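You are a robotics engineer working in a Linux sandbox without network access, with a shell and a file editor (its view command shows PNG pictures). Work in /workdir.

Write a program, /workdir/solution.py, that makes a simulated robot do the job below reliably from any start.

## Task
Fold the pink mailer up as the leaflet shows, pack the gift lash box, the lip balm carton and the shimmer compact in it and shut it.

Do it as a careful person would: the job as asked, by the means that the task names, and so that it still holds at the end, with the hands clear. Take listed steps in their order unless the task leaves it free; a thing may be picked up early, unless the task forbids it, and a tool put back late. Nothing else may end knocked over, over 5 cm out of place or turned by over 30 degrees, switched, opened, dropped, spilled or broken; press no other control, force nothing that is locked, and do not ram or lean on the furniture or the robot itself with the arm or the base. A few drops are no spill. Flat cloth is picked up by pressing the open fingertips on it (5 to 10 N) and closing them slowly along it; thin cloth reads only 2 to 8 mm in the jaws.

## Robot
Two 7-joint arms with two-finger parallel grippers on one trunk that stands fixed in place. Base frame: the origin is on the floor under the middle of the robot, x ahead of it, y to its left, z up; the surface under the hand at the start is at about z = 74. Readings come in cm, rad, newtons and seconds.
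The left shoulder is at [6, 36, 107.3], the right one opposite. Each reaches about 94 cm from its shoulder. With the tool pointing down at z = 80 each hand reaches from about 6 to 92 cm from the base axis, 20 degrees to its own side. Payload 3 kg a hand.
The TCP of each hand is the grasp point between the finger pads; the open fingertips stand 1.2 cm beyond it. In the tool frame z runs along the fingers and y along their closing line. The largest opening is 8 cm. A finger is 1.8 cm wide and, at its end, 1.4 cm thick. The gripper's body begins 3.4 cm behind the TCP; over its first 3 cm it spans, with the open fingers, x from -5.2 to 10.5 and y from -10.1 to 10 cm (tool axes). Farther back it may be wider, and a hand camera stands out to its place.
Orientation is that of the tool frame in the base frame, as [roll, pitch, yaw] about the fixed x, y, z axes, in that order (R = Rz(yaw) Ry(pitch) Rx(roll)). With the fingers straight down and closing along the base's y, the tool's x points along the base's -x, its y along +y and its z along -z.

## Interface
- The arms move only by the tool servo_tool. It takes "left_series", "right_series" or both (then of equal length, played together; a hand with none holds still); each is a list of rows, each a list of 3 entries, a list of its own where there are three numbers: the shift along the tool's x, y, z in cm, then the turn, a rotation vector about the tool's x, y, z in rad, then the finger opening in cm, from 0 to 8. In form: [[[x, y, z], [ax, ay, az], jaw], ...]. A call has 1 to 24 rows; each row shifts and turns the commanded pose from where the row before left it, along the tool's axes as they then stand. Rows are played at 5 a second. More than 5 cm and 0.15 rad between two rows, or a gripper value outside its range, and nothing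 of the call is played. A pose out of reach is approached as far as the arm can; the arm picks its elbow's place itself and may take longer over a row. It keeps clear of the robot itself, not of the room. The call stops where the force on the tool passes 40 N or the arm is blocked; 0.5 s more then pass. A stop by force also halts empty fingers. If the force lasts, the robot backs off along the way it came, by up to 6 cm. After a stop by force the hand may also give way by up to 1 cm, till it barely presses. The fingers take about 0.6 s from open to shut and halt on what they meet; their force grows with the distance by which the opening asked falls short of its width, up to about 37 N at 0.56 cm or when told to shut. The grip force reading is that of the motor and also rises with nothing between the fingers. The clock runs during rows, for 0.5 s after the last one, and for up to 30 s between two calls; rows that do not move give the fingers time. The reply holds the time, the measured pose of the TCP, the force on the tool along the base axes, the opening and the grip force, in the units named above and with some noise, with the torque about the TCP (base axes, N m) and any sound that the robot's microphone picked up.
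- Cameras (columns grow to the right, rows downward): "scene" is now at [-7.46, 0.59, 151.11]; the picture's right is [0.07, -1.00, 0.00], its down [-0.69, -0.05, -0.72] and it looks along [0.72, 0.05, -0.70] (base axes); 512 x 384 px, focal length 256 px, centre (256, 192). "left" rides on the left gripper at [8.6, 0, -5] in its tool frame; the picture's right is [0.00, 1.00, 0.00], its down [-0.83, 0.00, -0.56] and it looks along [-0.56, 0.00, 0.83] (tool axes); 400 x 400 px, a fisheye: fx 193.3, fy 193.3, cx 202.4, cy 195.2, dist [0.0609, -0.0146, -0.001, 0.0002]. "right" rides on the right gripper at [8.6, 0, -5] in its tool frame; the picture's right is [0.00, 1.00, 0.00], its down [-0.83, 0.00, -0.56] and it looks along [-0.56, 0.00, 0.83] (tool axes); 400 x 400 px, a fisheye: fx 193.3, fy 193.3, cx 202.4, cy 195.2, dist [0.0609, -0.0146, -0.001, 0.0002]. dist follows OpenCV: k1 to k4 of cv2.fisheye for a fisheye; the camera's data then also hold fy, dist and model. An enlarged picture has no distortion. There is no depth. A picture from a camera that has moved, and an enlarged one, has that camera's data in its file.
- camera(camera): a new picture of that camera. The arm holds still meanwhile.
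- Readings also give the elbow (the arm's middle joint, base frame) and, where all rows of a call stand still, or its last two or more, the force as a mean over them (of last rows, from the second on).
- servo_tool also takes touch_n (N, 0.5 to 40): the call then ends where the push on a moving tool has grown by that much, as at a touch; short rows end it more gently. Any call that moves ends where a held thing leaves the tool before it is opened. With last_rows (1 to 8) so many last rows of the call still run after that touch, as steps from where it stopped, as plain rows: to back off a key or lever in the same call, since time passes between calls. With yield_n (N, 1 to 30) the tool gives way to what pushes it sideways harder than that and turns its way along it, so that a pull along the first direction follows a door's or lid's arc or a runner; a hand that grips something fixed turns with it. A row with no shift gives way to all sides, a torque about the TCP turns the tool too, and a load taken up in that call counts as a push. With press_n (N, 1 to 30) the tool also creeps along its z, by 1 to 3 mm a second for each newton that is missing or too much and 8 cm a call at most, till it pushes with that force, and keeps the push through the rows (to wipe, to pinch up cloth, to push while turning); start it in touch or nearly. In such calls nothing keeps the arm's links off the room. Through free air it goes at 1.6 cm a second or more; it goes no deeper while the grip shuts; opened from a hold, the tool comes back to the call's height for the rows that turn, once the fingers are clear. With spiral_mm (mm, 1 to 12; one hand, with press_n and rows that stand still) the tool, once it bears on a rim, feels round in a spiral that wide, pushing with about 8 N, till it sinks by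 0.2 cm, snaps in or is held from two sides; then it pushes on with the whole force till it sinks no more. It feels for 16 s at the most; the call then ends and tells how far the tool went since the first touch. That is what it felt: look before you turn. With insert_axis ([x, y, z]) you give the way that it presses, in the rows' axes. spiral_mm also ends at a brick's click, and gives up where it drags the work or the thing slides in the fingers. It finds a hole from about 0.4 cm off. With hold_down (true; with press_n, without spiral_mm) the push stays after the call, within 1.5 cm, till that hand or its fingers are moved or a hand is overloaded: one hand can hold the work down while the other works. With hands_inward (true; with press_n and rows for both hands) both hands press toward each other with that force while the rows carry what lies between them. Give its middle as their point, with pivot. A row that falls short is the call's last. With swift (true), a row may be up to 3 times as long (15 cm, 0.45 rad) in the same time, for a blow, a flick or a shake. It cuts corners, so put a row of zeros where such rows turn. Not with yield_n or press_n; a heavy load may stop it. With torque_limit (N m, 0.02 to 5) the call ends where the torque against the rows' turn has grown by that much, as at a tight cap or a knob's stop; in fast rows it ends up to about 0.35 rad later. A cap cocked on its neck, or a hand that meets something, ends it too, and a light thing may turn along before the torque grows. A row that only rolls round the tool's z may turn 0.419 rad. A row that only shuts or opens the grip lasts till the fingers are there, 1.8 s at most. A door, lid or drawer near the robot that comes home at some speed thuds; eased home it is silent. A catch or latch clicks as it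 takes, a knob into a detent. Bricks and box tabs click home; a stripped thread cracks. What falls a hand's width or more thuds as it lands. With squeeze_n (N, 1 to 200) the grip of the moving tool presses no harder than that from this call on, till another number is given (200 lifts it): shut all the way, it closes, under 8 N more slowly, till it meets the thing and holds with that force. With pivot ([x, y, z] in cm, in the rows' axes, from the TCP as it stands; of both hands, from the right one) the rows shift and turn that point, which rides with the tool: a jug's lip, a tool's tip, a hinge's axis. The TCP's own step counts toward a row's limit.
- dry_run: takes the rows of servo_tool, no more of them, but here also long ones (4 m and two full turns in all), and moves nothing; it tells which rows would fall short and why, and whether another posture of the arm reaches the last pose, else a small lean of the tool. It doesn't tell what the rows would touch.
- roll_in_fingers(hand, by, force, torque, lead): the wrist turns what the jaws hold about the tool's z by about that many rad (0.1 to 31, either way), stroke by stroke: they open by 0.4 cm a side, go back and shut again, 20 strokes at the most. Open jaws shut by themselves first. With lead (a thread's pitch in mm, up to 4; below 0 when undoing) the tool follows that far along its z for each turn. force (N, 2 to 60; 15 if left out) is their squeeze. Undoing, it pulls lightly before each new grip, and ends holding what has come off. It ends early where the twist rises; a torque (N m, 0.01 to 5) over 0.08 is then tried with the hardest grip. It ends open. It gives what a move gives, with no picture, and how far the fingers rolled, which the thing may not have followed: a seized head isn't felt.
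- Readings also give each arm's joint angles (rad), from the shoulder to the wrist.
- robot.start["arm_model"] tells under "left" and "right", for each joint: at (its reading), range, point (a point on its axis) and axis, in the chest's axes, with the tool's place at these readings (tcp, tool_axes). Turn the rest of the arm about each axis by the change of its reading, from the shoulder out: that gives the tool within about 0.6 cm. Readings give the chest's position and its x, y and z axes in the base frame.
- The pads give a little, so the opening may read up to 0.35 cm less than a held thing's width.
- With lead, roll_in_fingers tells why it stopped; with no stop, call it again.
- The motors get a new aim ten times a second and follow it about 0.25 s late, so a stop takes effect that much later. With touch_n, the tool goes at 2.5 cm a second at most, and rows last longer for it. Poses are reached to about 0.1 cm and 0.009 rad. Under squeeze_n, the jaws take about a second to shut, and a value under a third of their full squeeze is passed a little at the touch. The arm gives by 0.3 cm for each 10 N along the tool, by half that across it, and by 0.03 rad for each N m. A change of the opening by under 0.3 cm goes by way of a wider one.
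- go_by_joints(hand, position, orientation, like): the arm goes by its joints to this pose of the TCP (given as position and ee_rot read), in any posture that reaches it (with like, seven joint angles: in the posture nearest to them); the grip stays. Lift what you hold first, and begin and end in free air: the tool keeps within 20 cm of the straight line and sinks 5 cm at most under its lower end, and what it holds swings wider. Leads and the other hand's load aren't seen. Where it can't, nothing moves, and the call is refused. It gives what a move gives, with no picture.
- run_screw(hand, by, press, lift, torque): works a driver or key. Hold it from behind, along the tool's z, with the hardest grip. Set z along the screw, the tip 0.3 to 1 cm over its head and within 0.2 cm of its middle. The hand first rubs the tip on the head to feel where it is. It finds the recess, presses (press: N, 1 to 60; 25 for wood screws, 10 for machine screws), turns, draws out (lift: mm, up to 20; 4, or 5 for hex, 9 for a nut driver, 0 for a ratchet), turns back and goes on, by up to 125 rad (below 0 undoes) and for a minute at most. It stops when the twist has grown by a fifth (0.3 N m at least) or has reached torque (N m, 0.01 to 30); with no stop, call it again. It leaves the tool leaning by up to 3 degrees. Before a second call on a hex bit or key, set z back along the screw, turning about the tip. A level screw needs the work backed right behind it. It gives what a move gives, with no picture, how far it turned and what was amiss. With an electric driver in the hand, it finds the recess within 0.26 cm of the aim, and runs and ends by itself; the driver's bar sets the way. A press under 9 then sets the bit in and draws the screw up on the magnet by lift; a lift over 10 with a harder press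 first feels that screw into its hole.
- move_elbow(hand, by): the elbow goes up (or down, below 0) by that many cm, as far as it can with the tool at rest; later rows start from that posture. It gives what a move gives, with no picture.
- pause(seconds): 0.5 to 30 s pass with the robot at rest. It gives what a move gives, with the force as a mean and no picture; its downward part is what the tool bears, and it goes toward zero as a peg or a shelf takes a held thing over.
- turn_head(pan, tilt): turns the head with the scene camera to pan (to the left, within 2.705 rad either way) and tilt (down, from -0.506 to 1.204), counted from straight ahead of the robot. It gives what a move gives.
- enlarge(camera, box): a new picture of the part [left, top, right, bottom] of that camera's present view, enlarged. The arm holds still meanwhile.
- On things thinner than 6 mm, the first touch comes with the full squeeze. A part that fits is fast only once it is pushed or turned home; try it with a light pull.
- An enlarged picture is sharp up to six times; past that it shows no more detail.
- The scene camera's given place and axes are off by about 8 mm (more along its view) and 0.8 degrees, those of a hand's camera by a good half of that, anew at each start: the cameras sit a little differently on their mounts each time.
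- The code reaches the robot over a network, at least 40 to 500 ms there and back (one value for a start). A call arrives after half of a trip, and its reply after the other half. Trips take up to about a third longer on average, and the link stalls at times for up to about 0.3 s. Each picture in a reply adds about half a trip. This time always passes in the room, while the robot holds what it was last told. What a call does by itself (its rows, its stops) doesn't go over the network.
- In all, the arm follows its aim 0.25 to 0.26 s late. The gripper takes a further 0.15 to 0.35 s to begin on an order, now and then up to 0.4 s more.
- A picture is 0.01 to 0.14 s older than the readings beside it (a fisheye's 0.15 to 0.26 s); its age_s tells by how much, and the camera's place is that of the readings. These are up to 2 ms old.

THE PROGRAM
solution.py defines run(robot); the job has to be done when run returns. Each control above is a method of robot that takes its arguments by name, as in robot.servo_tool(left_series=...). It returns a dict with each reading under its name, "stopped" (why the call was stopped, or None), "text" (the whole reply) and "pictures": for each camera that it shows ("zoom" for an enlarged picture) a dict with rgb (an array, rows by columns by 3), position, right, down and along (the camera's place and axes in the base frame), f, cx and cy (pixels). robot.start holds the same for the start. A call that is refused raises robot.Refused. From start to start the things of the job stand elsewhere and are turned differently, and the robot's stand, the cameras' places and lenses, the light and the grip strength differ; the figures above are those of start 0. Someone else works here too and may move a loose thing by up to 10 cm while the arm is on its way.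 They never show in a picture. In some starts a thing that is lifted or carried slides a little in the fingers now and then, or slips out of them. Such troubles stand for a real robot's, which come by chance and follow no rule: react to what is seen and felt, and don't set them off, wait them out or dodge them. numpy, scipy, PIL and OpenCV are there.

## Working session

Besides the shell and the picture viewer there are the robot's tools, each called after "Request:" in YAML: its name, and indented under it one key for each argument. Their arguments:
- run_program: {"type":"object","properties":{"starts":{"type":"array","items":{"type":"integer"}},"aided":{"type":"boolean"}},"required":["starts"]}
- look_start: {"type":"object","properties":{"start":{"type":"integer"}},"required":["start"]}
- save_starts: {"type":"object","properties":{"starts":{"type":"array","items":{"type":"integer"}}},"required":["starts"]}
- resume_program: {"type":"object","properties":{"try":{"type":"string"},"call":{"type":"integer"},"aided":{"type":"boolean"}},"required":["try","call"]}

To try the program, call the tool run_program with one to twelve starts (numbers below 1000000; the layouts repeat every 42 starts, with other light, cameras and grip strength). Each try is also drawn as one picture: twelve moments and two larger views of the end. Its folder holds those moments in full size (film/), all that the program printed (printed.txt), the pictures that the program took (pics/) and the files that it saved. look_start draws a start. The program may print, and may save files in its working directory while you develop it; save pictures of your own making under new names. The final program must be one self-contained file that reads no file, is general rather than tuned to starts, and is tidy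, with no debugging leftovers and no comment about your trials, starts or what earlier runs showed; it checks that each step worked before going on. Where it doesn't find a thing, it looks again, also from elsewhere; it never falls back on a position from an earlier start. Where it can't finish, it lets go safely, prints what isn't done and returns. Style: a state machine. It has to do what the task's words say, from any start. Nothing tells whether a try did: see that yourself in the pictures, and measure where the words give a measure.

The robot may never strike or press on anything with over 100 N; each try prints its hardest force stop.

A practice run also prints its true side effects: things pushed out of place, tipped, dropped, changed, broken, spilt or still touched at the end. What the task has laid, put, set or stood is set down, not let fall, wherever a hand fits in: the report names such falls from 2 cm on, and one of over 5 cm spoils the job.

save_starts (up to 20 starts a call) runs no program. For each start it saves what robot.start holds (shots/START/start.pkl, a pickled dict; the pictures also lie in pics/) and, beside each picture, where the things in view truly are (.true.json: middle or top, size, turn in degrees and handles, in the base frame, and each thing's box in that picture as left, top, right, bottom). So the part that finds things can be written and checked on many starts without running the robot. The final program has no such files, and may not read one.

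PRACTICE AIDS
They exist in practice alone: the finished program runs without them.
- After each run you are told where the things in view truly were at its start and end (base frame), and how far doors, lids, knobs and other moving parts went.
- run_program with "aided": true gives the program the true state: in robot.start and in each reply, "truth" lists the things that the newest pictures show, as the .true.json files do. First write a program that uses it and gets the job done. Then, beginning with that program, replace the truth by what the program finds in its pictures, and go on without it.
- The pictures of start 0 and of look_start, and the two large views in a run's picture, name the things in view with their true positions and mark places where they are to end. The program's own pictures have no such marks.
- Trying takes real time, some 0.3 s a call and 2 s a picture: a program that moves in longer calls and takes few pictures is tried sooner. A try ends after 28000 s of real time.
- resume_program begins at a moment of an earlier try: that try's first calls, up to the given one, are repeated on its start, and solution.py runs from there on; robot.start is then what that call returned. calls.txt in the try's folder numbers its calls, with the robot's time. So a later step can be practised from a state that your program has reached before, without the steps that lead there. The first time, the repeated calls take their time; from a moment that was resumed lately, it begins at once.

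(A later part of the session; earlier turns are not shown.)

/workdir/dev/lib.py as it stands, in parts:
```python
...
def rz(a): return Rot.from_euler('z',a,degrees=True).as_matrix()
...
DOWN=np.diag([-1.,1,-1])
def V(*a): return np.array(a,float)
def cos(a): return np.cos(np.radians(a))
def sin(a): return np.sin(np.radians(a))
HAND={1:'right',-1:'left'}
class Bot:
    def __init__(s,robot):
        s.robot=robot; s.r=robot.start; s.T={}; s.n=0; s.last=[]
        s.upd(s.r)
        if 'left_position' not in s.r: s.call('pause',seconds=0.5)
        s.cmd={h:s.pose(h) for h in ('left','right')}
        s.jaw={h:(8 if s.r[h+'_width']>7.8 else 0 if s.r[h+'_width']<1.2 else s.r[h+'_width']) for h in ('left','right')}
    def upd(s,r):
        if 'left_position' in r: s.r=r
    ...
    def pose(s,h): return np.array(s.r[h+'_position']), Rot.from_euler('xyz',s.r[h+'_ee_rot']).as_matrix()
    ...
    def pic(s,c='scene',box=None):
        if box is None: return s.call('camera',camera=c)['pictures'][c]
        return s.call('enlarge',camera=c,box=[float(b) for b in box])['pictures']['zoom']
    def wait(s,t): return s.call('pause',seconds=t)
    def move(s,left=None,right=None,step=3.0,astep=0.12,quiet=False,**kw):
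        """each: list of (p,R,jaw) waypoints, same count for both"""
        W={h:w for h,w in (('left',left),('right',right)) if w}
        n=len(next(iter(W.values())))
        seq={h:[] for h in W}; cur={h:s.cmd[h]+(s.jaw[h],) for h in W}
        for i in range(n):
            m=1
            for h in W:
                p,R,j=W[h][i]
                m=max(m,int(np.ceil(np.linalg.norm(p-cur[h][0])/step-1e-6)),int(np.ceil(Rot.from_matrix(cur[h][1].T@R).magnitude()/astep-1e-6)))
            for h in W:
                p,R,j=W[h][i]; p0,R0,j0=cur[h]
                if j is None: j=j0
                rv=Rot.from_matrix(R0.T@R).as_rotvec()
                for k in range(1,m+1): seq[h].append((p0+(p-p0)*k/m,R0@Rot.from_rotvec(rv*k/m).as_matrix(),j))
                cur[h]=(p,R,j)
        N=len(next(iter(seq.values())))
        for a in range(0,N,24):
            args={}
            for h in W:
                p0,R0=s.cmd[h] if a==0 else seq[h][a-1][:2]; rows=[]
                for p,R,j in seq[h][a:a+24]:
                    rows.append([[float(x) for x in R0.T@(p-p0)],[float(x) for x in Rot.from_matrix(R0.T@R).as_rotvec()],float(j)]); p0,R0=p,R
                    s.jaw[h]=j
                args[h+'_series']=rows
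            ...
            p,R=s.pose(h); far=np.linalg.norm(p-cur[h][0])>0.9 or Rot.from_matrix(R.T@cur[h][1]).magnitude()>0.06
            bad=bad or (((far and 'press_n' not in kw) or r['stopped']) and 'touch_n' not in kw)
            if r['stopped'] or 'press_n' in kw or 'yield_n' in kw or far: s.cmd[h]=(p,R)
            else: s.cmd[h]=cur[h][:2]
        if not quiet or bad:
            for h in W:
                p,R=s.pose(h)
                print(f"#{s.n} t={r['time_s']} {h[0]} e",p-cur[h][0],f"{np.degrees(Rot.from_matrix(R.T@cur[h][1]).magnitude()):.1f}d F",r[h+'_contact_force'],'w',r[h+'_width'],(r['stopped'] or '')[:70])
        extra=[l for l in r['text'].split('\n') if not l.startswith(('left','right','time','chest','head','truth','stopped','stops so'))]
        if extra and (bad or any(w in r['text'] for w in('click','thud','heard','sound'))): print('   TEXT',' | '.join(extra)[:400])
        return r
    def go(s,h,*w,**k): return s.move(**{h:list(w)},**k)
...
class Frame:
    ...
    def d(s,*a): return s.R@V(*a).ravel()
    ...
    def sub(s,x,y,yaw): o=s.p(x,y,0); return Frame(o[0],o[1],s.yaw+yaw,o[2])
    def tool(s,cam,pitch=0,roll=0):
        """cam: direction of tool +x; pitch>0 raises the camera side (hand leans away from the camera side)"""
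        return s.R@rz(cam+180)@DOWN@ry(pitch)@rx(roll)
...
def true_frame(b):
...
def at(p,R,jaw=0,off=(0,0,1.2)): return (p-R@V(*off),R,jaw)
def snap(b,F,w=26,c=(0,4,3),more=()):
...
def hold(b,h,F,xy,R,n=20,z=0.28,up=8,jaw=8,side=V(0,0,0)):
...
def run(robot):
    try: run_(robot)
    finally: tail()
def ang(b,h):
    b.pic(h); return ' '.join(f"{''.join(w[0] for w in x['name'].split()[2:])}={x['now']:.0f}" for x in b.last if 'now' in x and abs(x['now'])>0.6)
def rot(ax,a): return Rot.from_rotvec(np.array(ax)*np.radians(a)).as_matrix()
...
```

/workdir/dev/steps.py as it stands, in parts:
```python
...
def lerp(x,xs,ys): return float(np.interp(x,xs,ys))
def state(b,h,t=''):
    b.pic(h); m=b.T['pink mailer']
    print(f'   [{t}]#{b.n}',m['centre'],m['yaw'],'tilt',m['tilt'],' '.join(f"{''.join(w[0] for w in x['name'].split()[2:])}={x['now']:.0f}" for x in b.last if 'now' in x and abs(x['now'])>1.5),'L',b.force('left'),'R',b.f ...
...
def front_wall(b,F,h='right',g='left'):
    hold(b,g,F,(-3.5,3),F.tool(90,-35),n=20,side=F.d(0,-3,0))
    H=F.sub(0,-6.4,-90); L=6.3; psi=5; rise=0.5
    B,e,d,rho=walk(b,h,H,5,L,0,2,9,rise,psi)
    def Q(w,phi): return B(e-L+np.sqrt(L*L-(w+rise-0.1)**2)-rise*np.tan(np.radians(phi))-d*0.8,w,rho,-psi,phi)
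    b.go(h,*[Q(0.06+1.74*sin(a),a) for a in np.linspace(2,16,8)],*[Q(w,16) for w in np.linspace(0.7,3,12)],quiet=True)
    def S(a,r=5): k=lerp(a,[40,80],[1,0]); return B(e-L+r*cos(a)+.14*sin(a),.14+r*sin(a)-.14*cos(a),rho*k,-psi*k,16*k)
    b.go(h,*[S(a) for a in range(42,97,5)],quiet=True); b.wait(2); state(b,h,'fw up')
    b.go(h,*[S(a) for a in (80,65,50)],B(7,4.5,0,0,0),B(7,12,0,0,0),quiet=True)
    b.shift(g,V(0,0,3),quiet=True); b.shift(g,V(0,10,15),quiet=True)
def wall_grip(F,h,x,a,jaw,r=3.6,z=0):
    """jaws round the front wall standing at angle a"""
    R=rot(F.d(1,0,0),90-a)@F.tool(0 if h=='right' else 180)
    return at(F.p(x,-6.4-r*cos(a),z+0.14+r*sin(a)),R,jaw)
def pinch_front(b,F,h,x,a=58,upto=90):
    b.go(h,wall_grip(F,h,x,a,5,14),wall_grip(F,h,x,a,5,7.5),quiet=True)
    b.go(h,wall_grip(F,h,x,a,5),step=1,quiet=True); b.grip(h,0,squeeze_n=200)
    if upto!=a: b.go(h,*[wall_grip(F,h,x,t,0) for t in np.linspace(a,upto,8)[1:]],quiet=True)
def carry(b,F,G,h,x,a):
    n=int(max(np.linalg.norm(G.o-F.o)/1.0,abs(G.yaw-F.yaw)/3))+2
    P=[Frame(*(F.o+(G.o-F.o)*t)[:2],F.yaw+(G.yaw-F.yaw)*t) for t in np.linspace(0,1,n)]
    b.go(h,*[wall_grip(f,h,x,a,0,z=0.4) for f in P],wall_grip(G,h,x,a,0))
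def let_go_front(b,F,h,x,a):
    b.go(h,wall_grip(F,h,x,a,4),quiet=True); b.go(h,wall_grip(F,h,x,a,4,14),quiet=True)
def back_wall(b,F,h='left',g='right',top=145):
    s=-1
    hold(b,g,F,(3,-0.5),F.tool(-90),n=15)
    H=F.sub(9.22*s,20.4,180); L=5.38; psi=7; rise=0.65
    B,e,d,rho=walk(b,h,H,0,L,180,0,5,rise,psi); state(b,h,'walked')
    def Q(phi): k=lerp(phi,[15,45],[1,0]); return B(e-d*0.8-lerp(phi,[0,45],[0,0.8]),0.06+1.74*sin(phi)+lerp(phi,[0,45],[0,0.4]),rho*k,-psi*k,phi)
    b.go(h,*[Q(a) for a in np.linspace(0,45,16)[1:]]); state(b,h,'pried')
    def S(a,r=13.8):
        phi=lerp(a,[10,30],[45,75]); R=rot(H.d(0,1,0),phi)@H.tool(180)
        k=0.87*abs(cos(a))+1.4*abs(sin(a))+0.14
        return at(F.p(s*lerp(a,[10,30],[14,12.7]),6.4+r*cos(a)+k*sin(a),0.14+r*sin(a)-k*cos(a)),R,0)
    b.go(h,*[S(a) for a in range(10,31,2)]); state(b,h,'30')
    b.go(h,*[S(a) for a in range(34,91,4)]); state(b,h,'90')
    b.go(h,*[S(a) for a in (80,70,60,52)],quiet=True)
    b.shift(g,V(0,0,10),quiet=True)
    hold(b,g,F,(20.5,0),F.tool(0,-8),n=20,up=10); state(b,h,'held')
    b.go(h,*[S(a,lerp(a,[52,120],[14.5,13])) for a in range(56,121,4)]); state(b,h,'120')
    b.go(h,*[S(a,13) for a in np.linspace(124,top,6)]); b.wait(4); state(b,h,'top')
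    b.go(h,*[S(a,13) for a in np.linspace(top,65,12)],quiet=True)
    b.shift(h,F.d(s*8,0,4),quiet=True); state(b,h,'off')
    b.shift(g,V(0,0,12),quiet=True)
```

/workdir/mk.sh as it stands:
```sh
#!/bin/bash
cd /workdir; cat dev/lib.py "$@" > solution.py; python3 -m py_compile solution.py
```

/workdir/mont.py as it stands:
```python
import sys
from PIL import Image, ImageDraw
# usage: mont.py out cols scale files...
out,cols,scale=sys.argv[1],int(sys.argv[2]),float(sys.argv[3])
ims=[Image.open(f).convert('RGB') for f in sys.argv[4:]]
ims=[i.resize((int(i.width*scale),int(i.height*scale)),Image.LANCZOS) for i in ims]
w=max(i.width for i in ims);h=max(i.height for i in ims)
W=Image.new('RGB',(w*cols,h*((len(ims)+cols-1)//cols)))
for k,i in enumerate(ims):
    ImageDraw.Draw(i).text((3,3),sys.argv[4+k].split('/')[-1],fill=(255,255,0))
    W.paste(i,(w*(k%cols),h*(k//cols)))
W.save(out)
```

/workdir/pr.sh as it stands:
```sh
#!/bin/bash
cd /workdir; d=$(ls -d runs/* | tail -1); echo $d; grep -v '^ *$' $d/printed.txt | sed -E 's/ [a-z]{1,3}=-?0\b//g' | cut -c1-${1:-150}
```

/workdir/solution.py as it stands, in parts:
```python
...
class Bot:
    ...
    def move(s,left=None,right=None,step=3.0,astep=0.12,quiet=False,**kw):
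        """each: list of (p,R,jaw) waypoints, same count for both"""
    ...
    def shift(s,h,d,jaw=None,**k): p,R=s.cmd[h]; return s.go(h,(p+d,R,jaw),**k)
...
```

```bash
cd /workdir
python3 - <<'E'
s=open('/workdir/dev/lib.py').read()
s=s.replace('''class Bot:''','''def split(h,p,R):
    """tilt vector and heading of a tool pose; the heading is wrapped so that the last joint stays in range"""
    z=-R[:,2]; ax=np.cross(V(0,0,1),z); n=np.linalg.norm(ax)
    t=ax/n*np.arctan2(n,z[2]) if n>1e-9 else ax
    T=Rot.from_rotvec(-t).as_matrix()@R@DOWN
    az=np.degrees(np.arctan2(p[1]-(36 if h=='left' else -36),p[0]-6))
    return t,(np.degrees(np.arctan2(T[1,0],T[0,0]))-az+180)%360-180+az
class Bot:''')
old=s[s.index("            m=1\n"):s.index("        N=len(next(iter(seq")]
new='''            m=1; T={}
            for h in W:
                p,R,j=W[h][i]; T[h]=split(h,*cur[h][:2]),split(h,p,R); (t0,y0),(t1,y1)=T[h]
                turn=np.hypot(np.linalg.norm(t1-t0),np.radians(y1-y0))
                m=max(m,int(np.ceil(np.linalg.norm(p-cur[h][0])/step-1e-6)),int(np.ceil(turn/astep-1e-6)))
            for h in W:
                p,R,j=W[h][i]; p0,R0,j0=cur[h]; (t0,y0),(t1,y1)=T[h]
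                if j is None: j=j0
                for k in range(1,m+1): seq[h].append((p0+(p-p0)*k/m,Rot.from_rotvec(t0+(t1-t0)*k/m).as_matrix()@rz(y0+(y1-y0)*k/m)@DOWN,j))
                cur[h]=(p,R,j)
'''
s=s.replace(old,new).replace('astep=0.12','astep=0.11')
s=s.replace("        extra=[l for l","        if bad and STRICT and (r['stopped'] or max(np.linalg.norm(s.pose(h)[0]-cur[h][0]) for h in W)>2): print(r['text'][-300:]); raise Abort()\n        extra=[l for l")
s=s.replace("class Bot:","STRICT=True\nclass Abort(Exception): pass\nclass Bot:")
s=s.replace("    try: run_(robot)\n","    try: run_(robot)\n    except Abort: print('ABORT')\n")
open('/workdir/dev/lib.py','w').write(s)
E
cat > dev/e11.py <<'E'
def run_(robot):
    b=Bot(robot); b.pic('scene'); F=true_frame(b); print(F)
    back_wall(b,F); snap(b,F)
E
./mk.sh dev/steps.py dev/e11.py; sed -n 20,30p runs/029_start1/calls.txt | cut -c1-100
```

```text
20 49.8 s servo_tool
21 51.4 s servo_tool
22 56.0 s servo_tool
23 57.5 s servo_tool
24 59.1 s servo_tool
25 62.7 s servo_tool
26 64.7 s servo_tool
27 65.0 s enlarge
28 69.3 s servo_tool
29 70.7 s servo_tool
30 73.4 s servo_tool
```

Request:
resume_program:
  try: "runs/029_start1"
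  call: 27
  aided: true

```text
start 1: the program ran to its end; ended at 133 s after 32 calls; force stops 3, the hardest at 44 N; side effects: none; picture: runs/030_start1/film.png
truly, at the start (base frame, cm): pink mailer middle [55.9, 10.0, 74.1], turned -86.0 degrees; gift lash box middle [69.8, -24.9, 75.4], turned -7.0 degrees; pink mailer inside top [56.3, 10.0, 74.3], turned -86.0 degrees; lip balm carton middle [61.1, -23.9, 75.4], turned -7.0 degrees; shimmer compact middle [52.4, -22.8, 75.4], turned -97.0 degrees; pink mailer left back ear middle [64.3, 23.5, 74.1], turned to 0.0 degrees (shut 90.0, open 0.0); pink mailer left lid wing middle [74.1, 23.0, 74.1], turned to 0.0 degrees (shut 90.0, open 0.0); pink mailer left outer wall middle [54.9, 23.4, 74.1], turned to 0.0 degrees (shut 90.0, open 0.0); pink mailer left wall top middle [54.6, 26.9, 74.1], turned to 0.0 degrees (shut 90.0, open 0.0); pink mailer left inner wall middle [54.4, 30.3, 74.1], turned to 0.0 degrees (shut 90.0, open 0.0); pink mailer back wall middle [65.5, 10.7, 74.1], turned to -0.0 degrees (shut 90.0, open 0.0); pink mailer lid middle [74.8, 11.5, 74.1], turned to 0.0 degrees (shut 90.0, open 0.0); gift board middle [61.1, -23.9, 74.3], turned -97.0 degrees; pink mailer left front ear middle [45.6, 22.1, 74.1], turned to -0.0 degrees (shut 90.0, open 0.0); pink mailer tuck flap middle [83.8, 12.2, 74.1], turned to -0.0 degrees (shut 90.0, open 0.0); pink mailer front wall middle [46.5, 9.2, 74.1], turned to 0.0 degrees (shut 90.0, open 0.0)
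truly, at the end (base frame, cm): pink mailer middle [56.8, 9.9, 74.2], turned -86.0 degrees; gift lash box middle [69.8, -24.9, 75.4], turned -7.0 degrees; pink mailer inside top [57.2, 9.9, 74.3], turned -86.0 degrees; lip balm carton middle [61.1, -23.9, 75.4], turned -7.0 degrees; shimmer compact middle [52.4, -22.8, 75.4], turned -97.0 degrees; pink mailer right inner wall middle [58.1, -10.5, 74.1], turned to 0.0 degrees (shut 90.0, open 0.0); pink mailer right wall top middle [57.9, -7.1, 74.2], turned to -0.0 degrees (shut 90.0, open 0.0); pink mailer right outer wall middle [57.7, -3.6, 74.2], turned to 0.0 degrees (shut 90.0, open 0.0); pink mailer right front ear middle [48.3, -3.6, 74.9], turned to -0.0 degrees (shut 90.0, open 0.0); pink mailer right back ear middle [67.0, -2.3, 74.2], turned to 0.0 degrees (shut 90.0, open 0.0); gift board middle [61.1, -23.9, 74.3], turned -97.0 degrees; pink mailer left back ear middle [65.3, 23.4, 74.2], turned to 0.1 degrees (shut 90.0, open 0.0); pink mailer left lid wing middle [75.1, 22.7, 74.2], turned to -0.0 degrees (shut 90.0, open 0.0); pink mailer left inner wall middle [55.4, 30.3, 74.2], turned to -0.0 degrees (shut 90.0, open 0.0); pink mailer left wall top middle [55.7, 26.8, 74.2], turned to -0.0 degrees (shut 90.0, open 0.0); pink mailer left outer wall middle [55.9, 23.4, 74.2], turned to 0.1 degrees (shut 90.0, open 0.0)
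truly, parts that move: pink mailer left back ear turns from 90 (shut) to 0 (open) degrees: 0 at the start, 0 to 0.1 on the way, 0.1 at the end; pink mailer left lid wing turns from 90 (shut) to 0 (open) degrees: 0 at the start, 0 to 15 on the way, -0 at the end; pink mailer left outer wall turns from 90 (shut) to 0 (open) degrees: 0 at the start, 0 to 0.2 on the way, 0.1 at the end; pink mailer left wall top turns from 90 (shut) to 0 (open) degrees: 0 at the start, 0 to 0 on the way, -0 at the end; pink mailer left inner wall turns from 90 (shut) to 0 (open) degrees: 0 at the start, 0 to 0 on the way, -0 at the end; pink mailer back wall turns from 90 (shut) to 0 (open) degrees: -0 at the start, -0 to 2.6 on the way, -0 at the end; pink mailer lid turns from 90 (shut) to 0 (open) degrees: 0 at the start, 0 to 0.1 on the way, 0.1 at the end; pink mailer left front ear turns from 90 (shut) to 0 (open) degrees: -0 at the start, -0 to -0 on the way, -0 at the end
```

```bash
cd /workdir && ./pr.sh 190
```

```text
runs/030_start1
Frame(56.64,10.00,-84.69)
#4 t=71.1 r e [0.35 0.04 0.04] 0.4d F [-0.1, -1.3, 14.3] w 7.99 
   press [5.35 1.27 0.05] [ 4.02 -1.08  0.  ]
   B in [ 5.16 -1.54  0.06] [ 2.45  0.38 -0.8 ]
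   [walked]#9 [56.7, 10.0, 74.1] -85.0 tilt 0 llw=5 fw=14 L [-0.6  2.4 -0.8] R [-0.8 -2.8 13.6]
#10 t=91.8 l e [0.29 0.16 0.03] 0.5d F [0.7, 3.9, -1.1] w 0.02 
   [pried]#11 [56.8, 9.9, 74.1] -86.0 tilt 0 llw=15 fw=14 L [ 0.7  3.9 -1.1] R [ 0.2 -3.2 16. ]
#12 t=95.4 l e [ 0.12 -0.06 -0.01] 0.4d F [-0.4, -1.5, -0.1] w 0.02 
   [30]#13 [56.8, 9.9, 74.1] -86.0 tilt 0 fw=14 L [-0.4 -1.5 -0.1] R [ 0.5 -2.4 16. ]
#14 t=99.7 l e [ 0.13  0.04 -0.03] 0.4d F [0.4, 0.0, 0.4] w 0.02 
   [90]#15 [56.8, 9.9, 74.1] -86.0 tilt 0 fw=14 L [0.4 0.  0.4] R [ 1.  -2.3 15.6]
#17 t=103.3 r e [-0.28 -0.1  -0.96] 0.3d F [0.5, 0.5, -0.7] w 7.99 
#20 t=111.7 r e [ 0.36  0.13 -0.01] 0.2d F [1.0, 0.6, 21.2] w 8.02 
   [held]#21 [56.8, 9.9, 74.2] -86.0 tilt 0  L [ 0.2  0.5 -0.6] R [ 1.   0.6 21.2]
#22 t=116.4 l e [-0.02  0.01 -0.07] 0.4d F [0.5, -0.1, -0.3] w 0.02 
   [120]#23 [56.8, 9.9, 74.2] -86.0 tilt 0  L [ 0.5 -0.1 -0.3] R [-0.4 -0.3 20.1]
#24 t=118.9 l e [ 0.06 -0.   -0.07] 0.4d F [-0.1, 0.5, -0.2] w 0.02 
   [top]#26 [56.8, 9.9, 74.2] -86.0 tilt 0  L [-0.1  0.  -0.4] R [ 1.3  0.1 19.9]
   [off]#29 [56.8, 9.9, 74.2] -86.0 tilt 0  L [ 0.1 -0.4 -0.8] R [-0.1 -0.5 20.3]
#30 t=131.5 r e [-0.29 -0.12 -0.92] 0.0d F [0.6, 0.4, -0.1] w 7.99 
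   snap#32 [56.8, 9.9, 74.2] -86.0 tilt 0
```

```bash
cd /workdir && ls runs/030_start1/pics runs/030_start1/film | head -60; cat runs/030_start1/calls.txt | head -45 | tr '\n' ';'
```

```text
runs/030_start1/film:
00_0s.png
01_11s.png
02_26s.png
03_37s.png
04_53s.png
05_62s.png
06_69s.png
07_84s.png
08_100s.png
09_117s.png
10_132s.png
11_133s.png

runs/030_start1/pics:
037_zoom.json
037_zoom.png
038_scene.json
038_scene.png
049_left.json
049_left.png
052_left.json
052_left.png
054_left.json
054_left.png
057_left.json
057_left.png
064_left.json
064_left.png
067_left.json
067_left.png
071_left.json
071_left.png
074_left.json
074_left.png
077_scene.json
077_scene.png
078_zoom.json
078_zoom.png
1 5.6 s servo_tool;2 7.2 s servo_tool;3 8.7 s servo_tool;4 11.3 s servo_tool;5 15.4 s servo_tool;6 20.4 s servo_tool;7 21.4 s servo_tool;8 22.6 s servo_tool;9 25.9 s servo_tool;10 30.5 s servo_tool;11 31.7 s servo_tool;12 34.3 s pause;13 34.6 s camera;14 37.2 s servo_tool;15 38.0 s servo_tool;16 40.3 s servo_tool;17 40.6 s camera;18 41.0 s enlarge;19 45.4 s servo_tool;20 46.9 s servo_tool;21 48.3 s servo_tool;22 52.8 s servo_tool;23 54.6 s servo_tool;24 56.2 s servo_tool;25 59.9 s servo_tool;26 61.7 s servo_tool;27 62.0 s enlarge;28 62.5 s camera;29 67.0 s servo_tool;30 68.5 s servo_tool;31 71.1 s servo_tool;32 76.8 s servo_tool;33 79.6 s servo_tool;34 84.2 s servo_tool;35 87.6 s servo_tool;36 87.9 s camera;37 91.8 s servo_tool;38 92.1 s camera;39 95.4 s servo_tool;40 95.7 s camera;41 99.7 s servo_tool;42 100.0 s camera;43 101.7 s servo_tool;44 103.3 s servo_tool;45 107.7 s servo_tool;
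```

View /workdir/runs/030_start1/film.png

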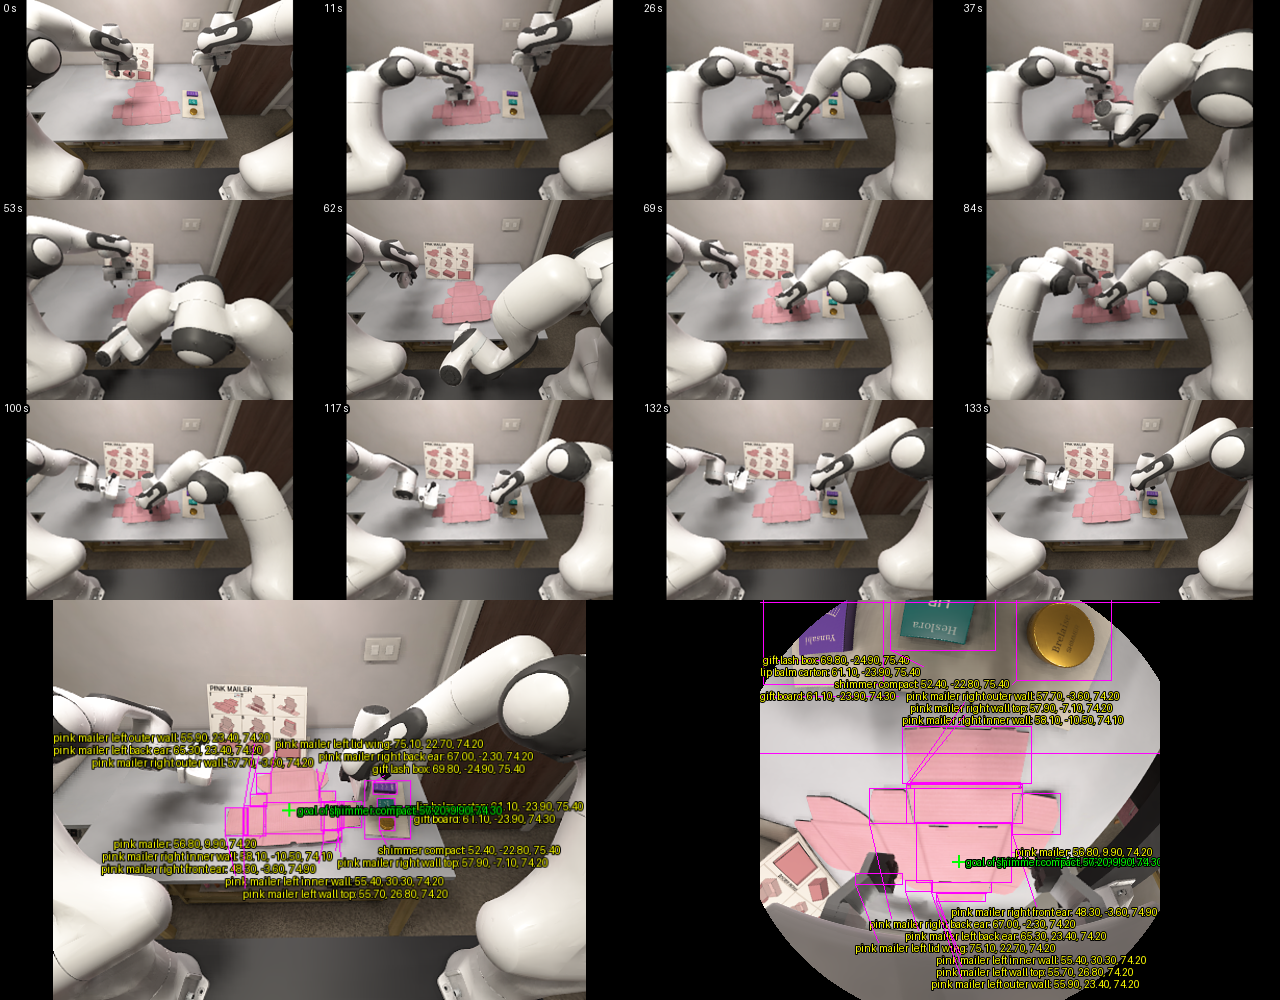

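```bash
cd /workdir && python3 mont.py /tmp/m.png 3 1.1 runs/030_start1/pics/049_left.png runs/030_start1/pics/052_left.png runs/030_start1/pics/054_left.png
```

```text
(no output)
```

View /tmp/m.png

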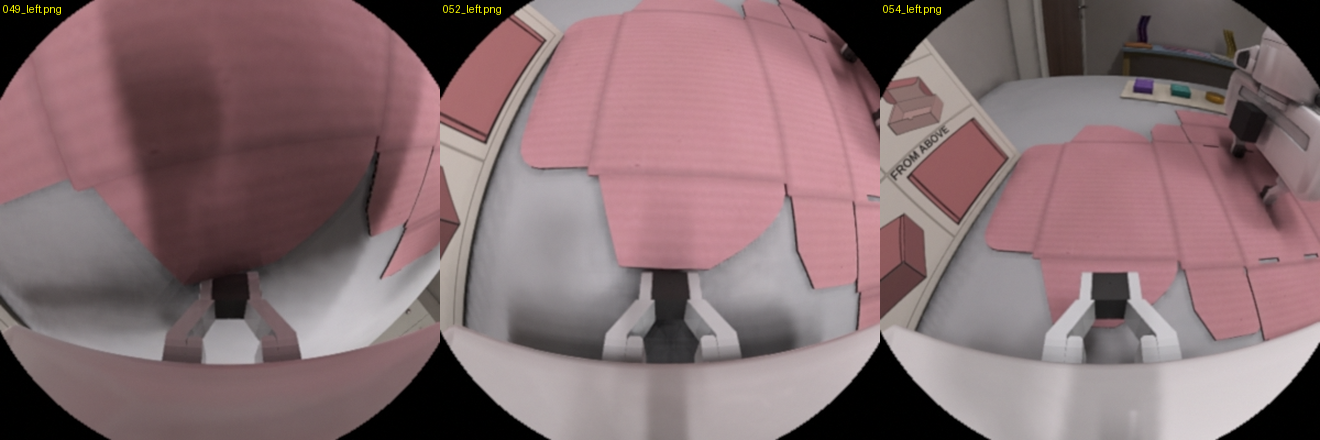

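```bash
cd /workdir
python3 - <<'E'
s=open('/workdir/dev/steps.py').read()
a=s.index("    def Q(w,phi): return B(e-L+np.sqrt"); b=s.index("    b.go(h,*[S(a) for a in (80,65,50)]")
s=s[:a]+'''    def Q(w,phi): return B(e-L+np.sqrt(L*L-(w+rise-0.1)**2)-rise*np.tan(np.radians(phi))-lerp(w,[1.5,4],[d*0.85,0.15]),w,rho,-psi,phi)
    b.go(h,*[Q(0.06+1.74*sin(a),a) for a in np.linspace(2,16,8)],*[Q(w,16) for w in np.linspace(0.7,2.6,9)],*[Q(w,16) for w in np.linspace(2.9,4.8,7)])
    def S(a): k=lerp(a,[60,90],[1,0]); return B(e-L+4.85*cos(a)/sin(a)+0.14,4.85,rho*k,-psi*k,16*k)
    b.go(h,*[S(a) for a in range(60,97,4)],quiet=True); b.wait(2); state(b,h,'fw up')
'''+s[b:]
s=s.replace("b.go(h,*[S(a) for a in (80,65,50)],B(7,4.5,0,0,0),B(7,12,0,0,0),quiet=True)","b.go(h,*[S(a) for a in (80,65)],B(7,4.85,0,0,0),B(7,12,0,0,0),step=1,quiet=True)")
a=s.index("def back_wall"); b=s.index("    b.go(h,*[S(a) for a in range(34,91,4)])")
s=s[:a]+'''def tilted(F,w,axis,y,a):
    """pose w turned by a about the line along X through (y, table)"""
    p,R,j=w; Q=rot(F.d(*axis),a); c=F.p(0,y,0); return (c+Q@(p-c),Q@R,j)
def back_wall(b,F,h='left',g='right',top=145):
    s=-1; H=F.sub(9.22*s,20.4,180)
    def S(a,r=13.8):
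        phi=lerp(a,[8,30],[45,75]); R=rot(H.d(0,1,0),phi)@H.tool(180)
        k=0.87*abs(cos(a))+1.4*abs(sin(a))+0.14
        return at(F.p(s*lerp(a,[8,30],[13.6,12.7]),6.4+r*cos(a)+k*sin(a),0.14+r*sin(a)-k*cos(a)),R,0)
    p,R,_=S(8); out=F.d(s*4,0,0)
    G=lambda t: tilted(F,wall_grip(F,g,3,58,0),(1,0,0),30.8,-t)
    b.go(h,(p+out+V(0,0,10),R,0),(p+out,R,0),quiet=True)
    b.go(g,*[G(t) for t in np.linspace(0,18,10)]); state(b,h,'tilted')
    b.go(h,S(8),step=1)
    b.go(g,*[G(t) for t in np.linspace(18,0,14)]); state(b,h,'lowered')
    let_go_front(b,F,g,3,58); state(b,h,'let go')
    hold(b,g,F,(1,-0.5),F.tool(-90),n=15,z=1.0,up=12); state(b,h,'held')
    b.go(h,*[S(a) for a in range(10,31,2)]); state(b,h,'30')
'''+s[b:]
open('/workdir/dev/steps.py','w').write(s)
E
cat > dev/e11.py <<'E'
def run_(robot):
    b=Bot(robot); F=true_frame(b); print(F)
    front_wall(b,F); snap(b,F); F=true_frame(b)
    b.go('left',at(V(60,50,92),F.tool(180)),quiet=True)
    pinch_front(b,F,'right',3,58,58); G=Frame(47,24,-90); carry(b,F,G,'right',3,58)
    b.pic('left'); F=true_frame(b); print(F,b.n)
    back_wall(b,G); snap(b,F)
E
./mk.sh dev/steps.py dev/e11.py
```

```text
(no output)
```

Request:
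run_program:
  starts: [1]
  aided: true

```text
start 1: the program ran to its end; ended at 133 s after 57 calls; force stops 0; side effects: none; picture: runs/031_start1/film.png
truly, at the start (base frame, cm): pink mailer middle [55.9, 10.0, 74.1], turned -86.0 degrees; gift lash box middle [69.8, -24.9, 75.4], turned -7.0 degrees; pink mailer inside top [56.3, 10.0, 74.3], turned -86.0 degrees; lip balm carton middle [61.1, -23.9, 75.4], turned -7.0 degrees; shimmer compact middle [52.4, -22.8, 75.4], turned -97.0 degrees; pink mailer left back ear middle [64.3, 23.5, 74.1], turned to 0.0 degrees (shut 90.0, open 0.0); pink mailer left lid wing middle [74.1, 23.0, 74.1], turned to 0.0 degrees (shut 90.0, open 0.0); pink mailer left outer wall middle [54.9, 23.4, 74.1], turned to 0.0 degrees (shut 90.0, open 0.0); pink mailer left wall top middle [54.6, 26.9, 74.1], turned to 0.0 degrees (shut 90.0, open 0.0); pink mailer left inner wall middle [54.4, 30.3, 74.1], turned to 0.0 degrees (shut 90.0, open 0.0); pink mailer back wall middle [65.5, 10.7, 74.1], turned to -0.0 degrees (shut 90.0, open 0.0); pink mailer lid middle [74.8, 11.5, 74.1], turned to 0.0 degrees (shut 90.0, open 0.0); gift board middle [61.1, -23.9, 74.3], turned -97.0 degrees; pink mailer left front ear middle [45.6, 22.1, 74.1], turned to -0.0 degrees (shut 90.0, open 0.0); pink mailer tuck flap middle [83.8, 12.2, 74.1], turned to -0.0 degrees (shut 90.0, open 0.0); pink mailer front wall middle [46.5, 9.2, 74.1], turned to 0.0 degrees (shut 90.0, open 0.0)
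truly, at the end (base frame, cm): pink mailer middle [46.9, 23.5, 74.5], turned -92.0 degrees; gift lash box middle [69.8, -24.9, 75.4], turned -7.0 degrees; pink mailer inside top [47.4, 23.5, 74.7], turned -92.0 degrees; lip balm carton middle [61.1, -23.9, 75.4], turned -7.0 degrees; shimmer compact middle [52.4, -22.8, 75.4], turned -97.0 degrees; pink mailer right inner wall middle [46.3, 3.1, 74.5], turned to 0.1 degrees (shut 90.0, open 0.0); pink mailer right wall top middle [46.4, 6.6, 74.5], turned to -0.1 degrees (shut 90.0, open 0.0); pink mailer right outer wall middle [46.5, 10.0, 74.5], turned to -0.0 degrees (shut 90.0, open 0.0); pink mailer right front ear middle [38.4, 10.9, 77.4], turned to -0.0 degrees (shut 90.0, open 0.0); pink mailer right back ear middle [56.0, 10.4, 74.2], turned to 0.0 degrees (shut 90.0, open 0.0); pink mailer left back ear middle [56.8, 36.1, 74.2], turned to 0.7 degrees (shut 90.0, open 0.0); pink mailer left lid wing middle [66.4, 34.4, 74.8], turned to 14.2 degrees (shut 90.0, open 0.0); pink mailer left inner wall middle [47.6, 43.9, 74.6], turned to 0.0 degrees (shut 90.0, open 0.0); pink mailer left wall top middle [47.5, 40.5, 74.6], turned to 0.0 degrees (shut 90.0, open 0.0); pink mailer left outer wall middle [47.4, 37.0, 74.6], turned to 0.4 degrees (shut 90.0, open 0.0); pink mailer front wall middle [38.7, 23.8, 77.4], turned to 50.7 degrees (shut 90.0, open 0.0)
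truly, parts that move: pink mailer left back ear turns from 90 (shut) to 0 (open) degrees: 0 at the start, 0 to 0.8 on the way, 0.7 at the end; pink mailer left lid wing turns from 90 (shut) to 0 (open) degrees: 0 at the start, 0 to 30.1 on the way, 14.2 at the end; pink mailer left outer wall turns from 90 (shut) to 0 (open) degrees: 0 at the start, 0 to 0.8 on the way, 0.4 at the end; pink mailer left wall top turns from 90 (shut) to 0 (open) degrees: 0 at the start, 0 to 0.1 on the way, 0 at the end; pink mailer left inner wall turns from 90 (shut) to 0 (open) degrees: 0 at the start, 0 to 0 on the way, 0 at the end; pink mailer back wall turns from 90 (shut) to 0 (open) degrees: -0 at the start, -0 to 15.4 on the way, 4.3 at the end; pink mailer lid turns from 90 (shut) to 0 (open) degrees: 0 at the start, -1.3 to 6.4 on the way, -1.3 at the end; pink mailer left front ear turns from 90 (shut) to 0 (open) degrees: -0 at the start, -0 to -0 on the way, -0 at the end
```

```bash
cd /workdir; ./pr.sh 190
```

```text
runs/031_start1
Frame(55.93,10.00,-85.50)
#4 t=12.1 l e [ 0.42 -0.17  0.03] 0.4d F [1.0, 0.1, 20.1] w 8.02 
   press [6.25 7.46 0.05] [3.32 1.34 1.3 ]
   press [6.15 7.48 0.06] [10.17  3.01  2.6 ]
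   B in [6.09 2.68 0.04] [10.35  0.19  0.9 ]
#9 t=31.6 r e [-0.29 -0.08 -0.04] 0.3d F [-5.0, -1.7, 0.9] w 1.93 
   [fw up]#12 [56.1, 10.0, 74.1] -85.0 tilt 0 fw=93 L [ 2.3  0.2 20.1] R [-3.5 -0.2  0.6]
#14 t=42.8 l e [-0.37  0.05 -0.85] 0.4d F [0.9, -0.2, -0.1] w 8.02 
   snap#17 [56.1, 10.0, 74.1] -85.0 tilt 0 fw=51
#21 t=58.2 r e [-0.1  -0.15  0.01] 0.2d F [1.4, -0.7, 1.9] w 0.26 
#22 t=62.8 r e [-0.2   0.03  0.08] 0.6d F [-1.3, -1.4, 4.3] w 0.26 
Frame(46.98,24.00,-90.85) 23
#26 t=74.5 r e [-0.1  -0.18 -0.15] 0.2d F [0.7, 0.2, -0.4] w 0.26 
   [tilted]#27 [48.4, 23.8, 83.2] -90.0 tilt 20 fw=56 l=2 bw=2 L [ 0.3  0.3 -0.4] R [ 0.7  0.2 -0.4]
#28 t=76.5 l e [ 0.06  0.06 -0.15] 0.2d F [0.5, -0.1, -0.5] w 0.0 
#29 t=80.1 r e [-0.05 -0.03  0.1 ] 0.3d F [-0.6, -0.6, 3.9] w 0.26 
   [lowered]#30 [47.1, 23.9, 74.5] -91.0 tilt 3 fw=61 llw=4 l=2 bw=2 L [ 0.3  2.3 -0.1] R [-0.6 -0.6  3.9]
   [let go]#33 [47.0, 23.8, 74.6] -91.0 tilt 2 llw=4 fw=51 l=2 bw=2 L [-0.9 -0.3  0.2] R [ 0.5 -0.2  0.1]
#36 t=94.0 r e [ 0.14  0.07 -0.67] 0.2d F [-1.6, -3.9, 15.5] w 7.96 
   [held]#37 [46.9, 23.6, 74.1] -92.0 tilt 0 llw=8 fw=51 bw=5 l=2 L [ 1.1  0.5 -0.6] R [-1.6 -3.9 15.5]
#38 t=97.4 l e [ 0.06  0.03 -0.12] 0.3d F [0.2, 0.4, -2.3] w 0.0 
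   [30]#39 [47.0, 23.6, 74.1] -92.0 tilt 0 llw=30 fw=51 bw=15 l=6 L [ 0.2  0.4 -2.3] R [-0.8 -3.6 15.2]
#40 t=101.6 l e [ 0.07  0.02 -0.11] 0.3d F [0.5, 0.5, 0.5] w 0.0 
   [90]#41 [47.0, 23.6, 74.1] -92.0 tilt 0 fw=51 bw=4 L [0.5 0.5 0.5] R [-0.3 -1.5 13.9]
#43 t=105.2 r e [-0.14 -0.27 -0.85] 0.1d F [0.3, 1.1, 0.1] w 7.96 
#46 t=113.7 r e [0.14 0.42 0.01] 0.1d F [0.0, 0.5, 19.3] w 7.98 
   [held]#47 [47.0, 23.6, 74.2] -92.0 tilt 0 llw=14 bw=4 L [0.6 0.2 0.9] R [ 0.   0.5 19.3]
#48 t=118.3 l e [ 0.06 -0.01 -0.04] 0.3d F [0.0, 0.0, -1.1] w 0.0 
   [120]#49 [47.0, 23.6, 74.2] -92.0 tilt 0 fw=51 L [ 0.   0.  -1.1] R [ 0.7  0.1 19. ]
#50 t=120.7 l e [ 0.09 -0.08 -0.06] 0.3d F [-0.4, -0.3, 0.1] w 0.0 
   [top]#52 [47.0, 23.6, 74.2] -92.0 tilt 0 fw=51 L [-0.2 -0.6 -0.7] R [-0.3  0.3 19.6]
   [off]#55 [47.0, 23.6, 74.2] -92.0 tilt 0 llw=14 L [ 1.1 -0.5 -1.2] R [ 0.8 -0.2 18.5]
#56 t=132.8 r e [-0.09 -0.23 -0.92] 0.1d F [-0.7, -0.2, -1.2] w 7.97 
   snap#57 [46.9, 23.5, 74.5] -92.0 tilt 3 lbe=1 llw=14 fw=51
```

```bash
cd /workdir
python3 - <<'E'
s=open('/workdir/dev/steps.py').read()
a=s.index("def back_wall")
s=s[:a]+'''def back_wall(b,F,h='left',g='right',top=150):
    s=-1
    def tool(phi,lead=0): return rot(Z,s*-lead*-1)@rot(F.d(0,s,0),phi)@F.tool(90+90*s)
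    def S(a,r=13.8):
        lead=18*sin(a)*lerp(a,[35,70],[0,1]); phi=lerp(a,[90,140],[86,76])
        k=0.87*abs(cos(a))+1.4*abs(sin(a))+0.14
        return at(F.p(s*11.5,6.4+r*cos(a)+k*sin(a),0.14+r*sin(a)-k*cos(a)),tool(phi,lead),0)
    T=lambda x,w,phi: at(F.p(s*x,20.2,w),tool(phi),0)
    G=lambda t: (tilted(F,wall_grip(F,g,3,58,0),(1,0,0),30.8,-t)[0],wall_grip(F,g,3,58,0)[1],0)
    b.move(**{h:[T(18,12,45),T(18,1.2,45)],g:[G(0),G(0)]},quiet=True)
    b.go(g,*[G(t) for t in np.linspace(0,22,6)],quiet=True)
    b.go(h,T(13.2,1.2,45),step=1.2,quiet=True)
    t=np.linspace(0,1,13)[1:]
    b.move(**{h:[T(lerp(k,[0,1],[13.2,11.5]),lerp(k,[0,1],[1.2,5.8]),lerp(k,[0,1],[45,86])) for k in t],g:[G(22*(1-k)) for k in t]}); state(b,h,'lowered')
    let_go_front(b,F,g,3,58)
    hold(b,g,F,(1,-0.5),F.tool(-90),n=15,z=1.6,up=12); state(b,h,'held')
    b.go(h,*[S(a) for a in range(32,86,4)]); state(b,h,'85')
    b.go(h,*[S(a) for a in (70,58,46)],quiet=True)
    b.shift(g,V(0,0,10),quiet=True)
    hold(b,g,F,(20.5,0),F.tool(0,-8),n=18,up=10)
    b.go(h,*[S(a,lerp(a,[50,120],[14.3,13.4])) for a in range(50,121,5)]); state(b,h,'120')
    b.go(h,*[S(a,13.4) for a in np.linspace(125,top,6)]); b.wait(4); state(b,h,'top')
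    b.go(h,*[S(a,13.4) for a in np.linspace(top,65,12)],quiet=True)
    b.shift(h,F.d(s*8,0,4),quiet=True); state(b,h,'off')
    b.shift(g,V(0,0,12),quiet=True)
'''
s=s.replace("rot(Z,s*-lead*-1)","rot(Z,s*lead)")
open('/workdir/dev/steps.py','w').write(s)
E
cat > dev/e11.py <<'E'
def run_(robot):
    b=Bot(robot); G=Frame(47,24,-90)
    back_wall(b,G); snap(b,G)
E
./mk.sh dev/steps.py dev/e11.py; python3 - <<'E'
exec(open('/workdir/solution.py').read())
F=Frame(0,0,0);s=-1
for phi,lead in((45,0),(86,18)):
    R=rot(Z,s*lead)@rot(F.d(0,s,0),phi)@F.tool(90+90*s); print('fingers',R[:,2],'cam',R[:,0])
E
```

```text
fingers [ 0.71  0.   -0.71] cam [ 0.71 -0.    0.71]
fingers [ 0.95 -0.31 -0.07] cam [ 0.07 -0.02  1.  ]
```

Request:
resume_program:
  try: "runs/031_start1"
  call: 23
  aided: true

```text
start 1: the program ran to its end; ended at 126 s after 30 calls; force stops 0; side effects: none; picture: runs/032_start1/film.png
truly, at the start (base frame, cm): pink mailer middle [55.9, 10.0, 74.1], turned -86.0 degrees; gift lash box middle [69.8, -24.9, 75.4], turned -7.0 degrees; pink mailer inside top [56.3, 10.0, 74.3], turned -86.0 degrees; lip balm carton middle [61.1, -23.9, 75.4], turned -7.0 degrees; shimmer compact middle [52.4, -22.8, 75.4], turned -97.0 degrees; pink mailer left back ear middle [64.3, 23.5, 74.1], turned to 0.0 degrees (shut 90.0, open 0.0); pink mailer left lid wing middle [74.1, 23.0, 74.1], turned to 0.0 degrees (shut 90.0, open 0.0); pink mailer left outer wall middle [54.9, 23.4, 74.1], turned to 0.0 degrees (shut 90.0, open 0.0); pink mailer left wall top middle [54.6, 26.9, 74.1], turned to 0.0 degrees (shut 90.0, open 0.0); pink mailer left inner wall middle [54.4, 30.3, 74.1], turned to 0.0 degrees (shut 90.0, open 0.0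); pink mailer back wall middle [65.5, 10.7, 74.1], turned to -0.0 degrees (shut 90.0, open 0.0); pink mailer lid middle [74.8, 11.5, 74.1], turned to 0.0 degrees (shut 90.0, open 0.0); gift board middle [61.1, -23.9, 74.3], turned -97.0 degrees; pink mailer left front ear middle [45.6, 22.1, 74.1], turned to -0.0 degrees (shut 90.0, open 0.0); pink mailer tuck flap middle [83.8, 12.2, 74.1], turned to -0.0 degrees (shut 90.0, open 0.0); pink mailer front wall middle [46.5, 9.2, 74.1], turned to 0.0 degrees (shut 90.0, open 0.0)
truly, at the end (base frame, cm): pink mailer middle [45.7, 22.9, 74.1], turned -88.0 degrees; gift lash box middle [69.8, -24.9, 75.4], turned -7.0 degrees; pink mailer inside top [46.1, 22.9, 74.3], turned -88.0 degrees; lip balm carton middle [61.1, -23.9, 75.4], turned -7.0 degrees; shimmer compact middle [52.4, -22.8, 75.4], turned -97.0 degrees; pink mailer right lid wing middle [55.4, 11.7, 86.5], turned to 0.0 degrees (shut 90.0, open 0.0); pink mailer left lid wing middle [54.5, 34.8, 86.5], turned to 1.5 degrees (shut 90.0, open 0.0); pink mailer right inner wall middle [46.4, 2.5, 74.2], turned to 0.4 degrees (shut 90.0, open 0.0); pink mailer right wall top middle [46.2, 5.9, 74.2], turned to -0.4 degrees (shut 90.0, open 0.0); pink mailer right back ear middle [53.3, 10.3, 77.1], turned to -1.1 degrees (shut 90.0, open 0.0); pink mailer right outer wall middle [46.1, 9.4, 74.2], turned to 0.0 degrees (shut 90.0, open 0.0); pink mailer right front ear middle [37.8, 9.8, 76.5], turned to -0.0 degrees (shut 90.0, open 0.0); pink mailer left back ear middle [52.4, 36.0, 77.1], turned to -1.1 degrees (shut 90.0, open 0.0); pink mailer lid middle [55.0, 23.2, 86.4], turned to 1.2 degrees (shut 90.0, open 0.0); pink mailer left inner wall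 middle [45.0, 43.3, 74.2], turned to 0.0 degrees (shut 90.0, open 0.0); pink mailer tuck flap middle [57.0, 23.3, 95.2], turned to -0.0 degrees (shut 90.0, open 0.0)
truly, parts that move: pink mailer left back ear turns from 90 (shut) to 0 (open) degrees: 0 at the start, -3.4 to 1 on the way, -1.1 at the end; pink mailer left lid wing turns from 90 (shut) to 0 (open) degrees: 0 at the start, 0 to 13.2 on the way, 1.5 at the end; pink mailer left outer wall turns from 90 (shut) to 0 (open) degrees: 0 at the start, 0 to 0.6 on the way, 0.2 at the end; pink mailer left wall top turns from 90 (shut) to 0 (open) degrees: 0 at the start, 0 to 0 on the way, 0 at the end; pink mailer left inner wall turns from 90 (shut) to 0 (open) degrees: 0 at the start, 0 to 0 on the way, 0 at the end; pink mailer back wall turns from 90 (shut) to 0 (open) degrees: -0 at the start, -0 to 77.5 on the way, 76 at the end; pink mailer lid turns from 90 (shut) to 0 (open) degrees: 0 at the start, 0 to 8.5 on the way, 1.2 at the end; pink mailer left front ear turns from 90 (shut) to 0 (open) degrees: -0 at the start, -0 to -0 on the way, -0 at the end
```

```bash
cd /workdir; ./pr.sh 190
```

```text
runs/032_start1
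#5 t=77.9 l e [ 0.   -0.09 -0.03] 0.4d F [-0.4, 1.2, -1.7] w 0.01 
#5 t=77.9 r e [ 0.14 -0.25  0.06] 0.2d F [-0.1, 0.1, 0.8] w 0.22 
   [lowered]#6 [47.0, 23.8, 75.7] -90.0 tilt 13 llw=5 fw=71 bw=2 L [-0.4  1.2 -1.7] R [-0.1  0.1  0.8]
#11 t=90.3 r e [ 0.44 -0.03 -1.27] 0.4d F [0.6, -1.0, 10.9] w 8.0 
   [held]#12 [47.0, 23.6, 74.1] -91.0 tilt 0 llw=11 fw=51 bw=22 l=8 L [ 0.1  1.5 -2.9] R [ 0.6 -1.  10.9]
#13 t=94.4 l e [0.02 0.02 0.01] 0.4d F [0.8, -0.7, -1.3] w 0.01 
   [85]#14 [47.0, 23.6, 74.1] -91.0 tilt 0 llw=7 bw=78 fw=51 l=8 L [ 0.8 -0.7 -1.3] R [ 2.7 -0.6 15.8]
#16 t=98.4 r e [-0.32 -0.08 -1.01] 0.5d F [-0.7, 1.0, 0.1] w 8.0 
#19 t=106.8 r e [0.29 0.22 0.01] 0.3d F [2.7, 0.5, 17.9] w 7.98 
#20 t=110.7 l e [0.01 0.03 0.01] 0.2d F [1.5, -0.6, 0.0] w 0.01 
   [120]#21 [45.8, 22.9, 74.2] -88.0 tilt 0 llw=8 l=6 L [ 1.5 -0.6  0. ] R [ 0.2 -0.2 19.1]
#22 t=113.1 l e [-0.08  0.01  0.06] 0.4d F [2.2, -1.6, 1.3] w 0.01 
   [top]#24 [45.7, 22.9, 74.2] -88.0 tilt 0 llw=12 rbe=-3 lbe=-3 L [-0.2  0.5  2.5] R [ 2.1 -0.5 18.7]
   [off]#27 [45.7, 22.9, 74.2] -88.0 tilt 0 bw=76 fw=50 L [ 0.2 -0.6 -0.1] R [ 1.3  0.7 17.3]
   snap#30 [45.7, 22.9, 74.1] -88.0 tilt 0 llw=2 rbe=-1 lbe=-1 l=1
```

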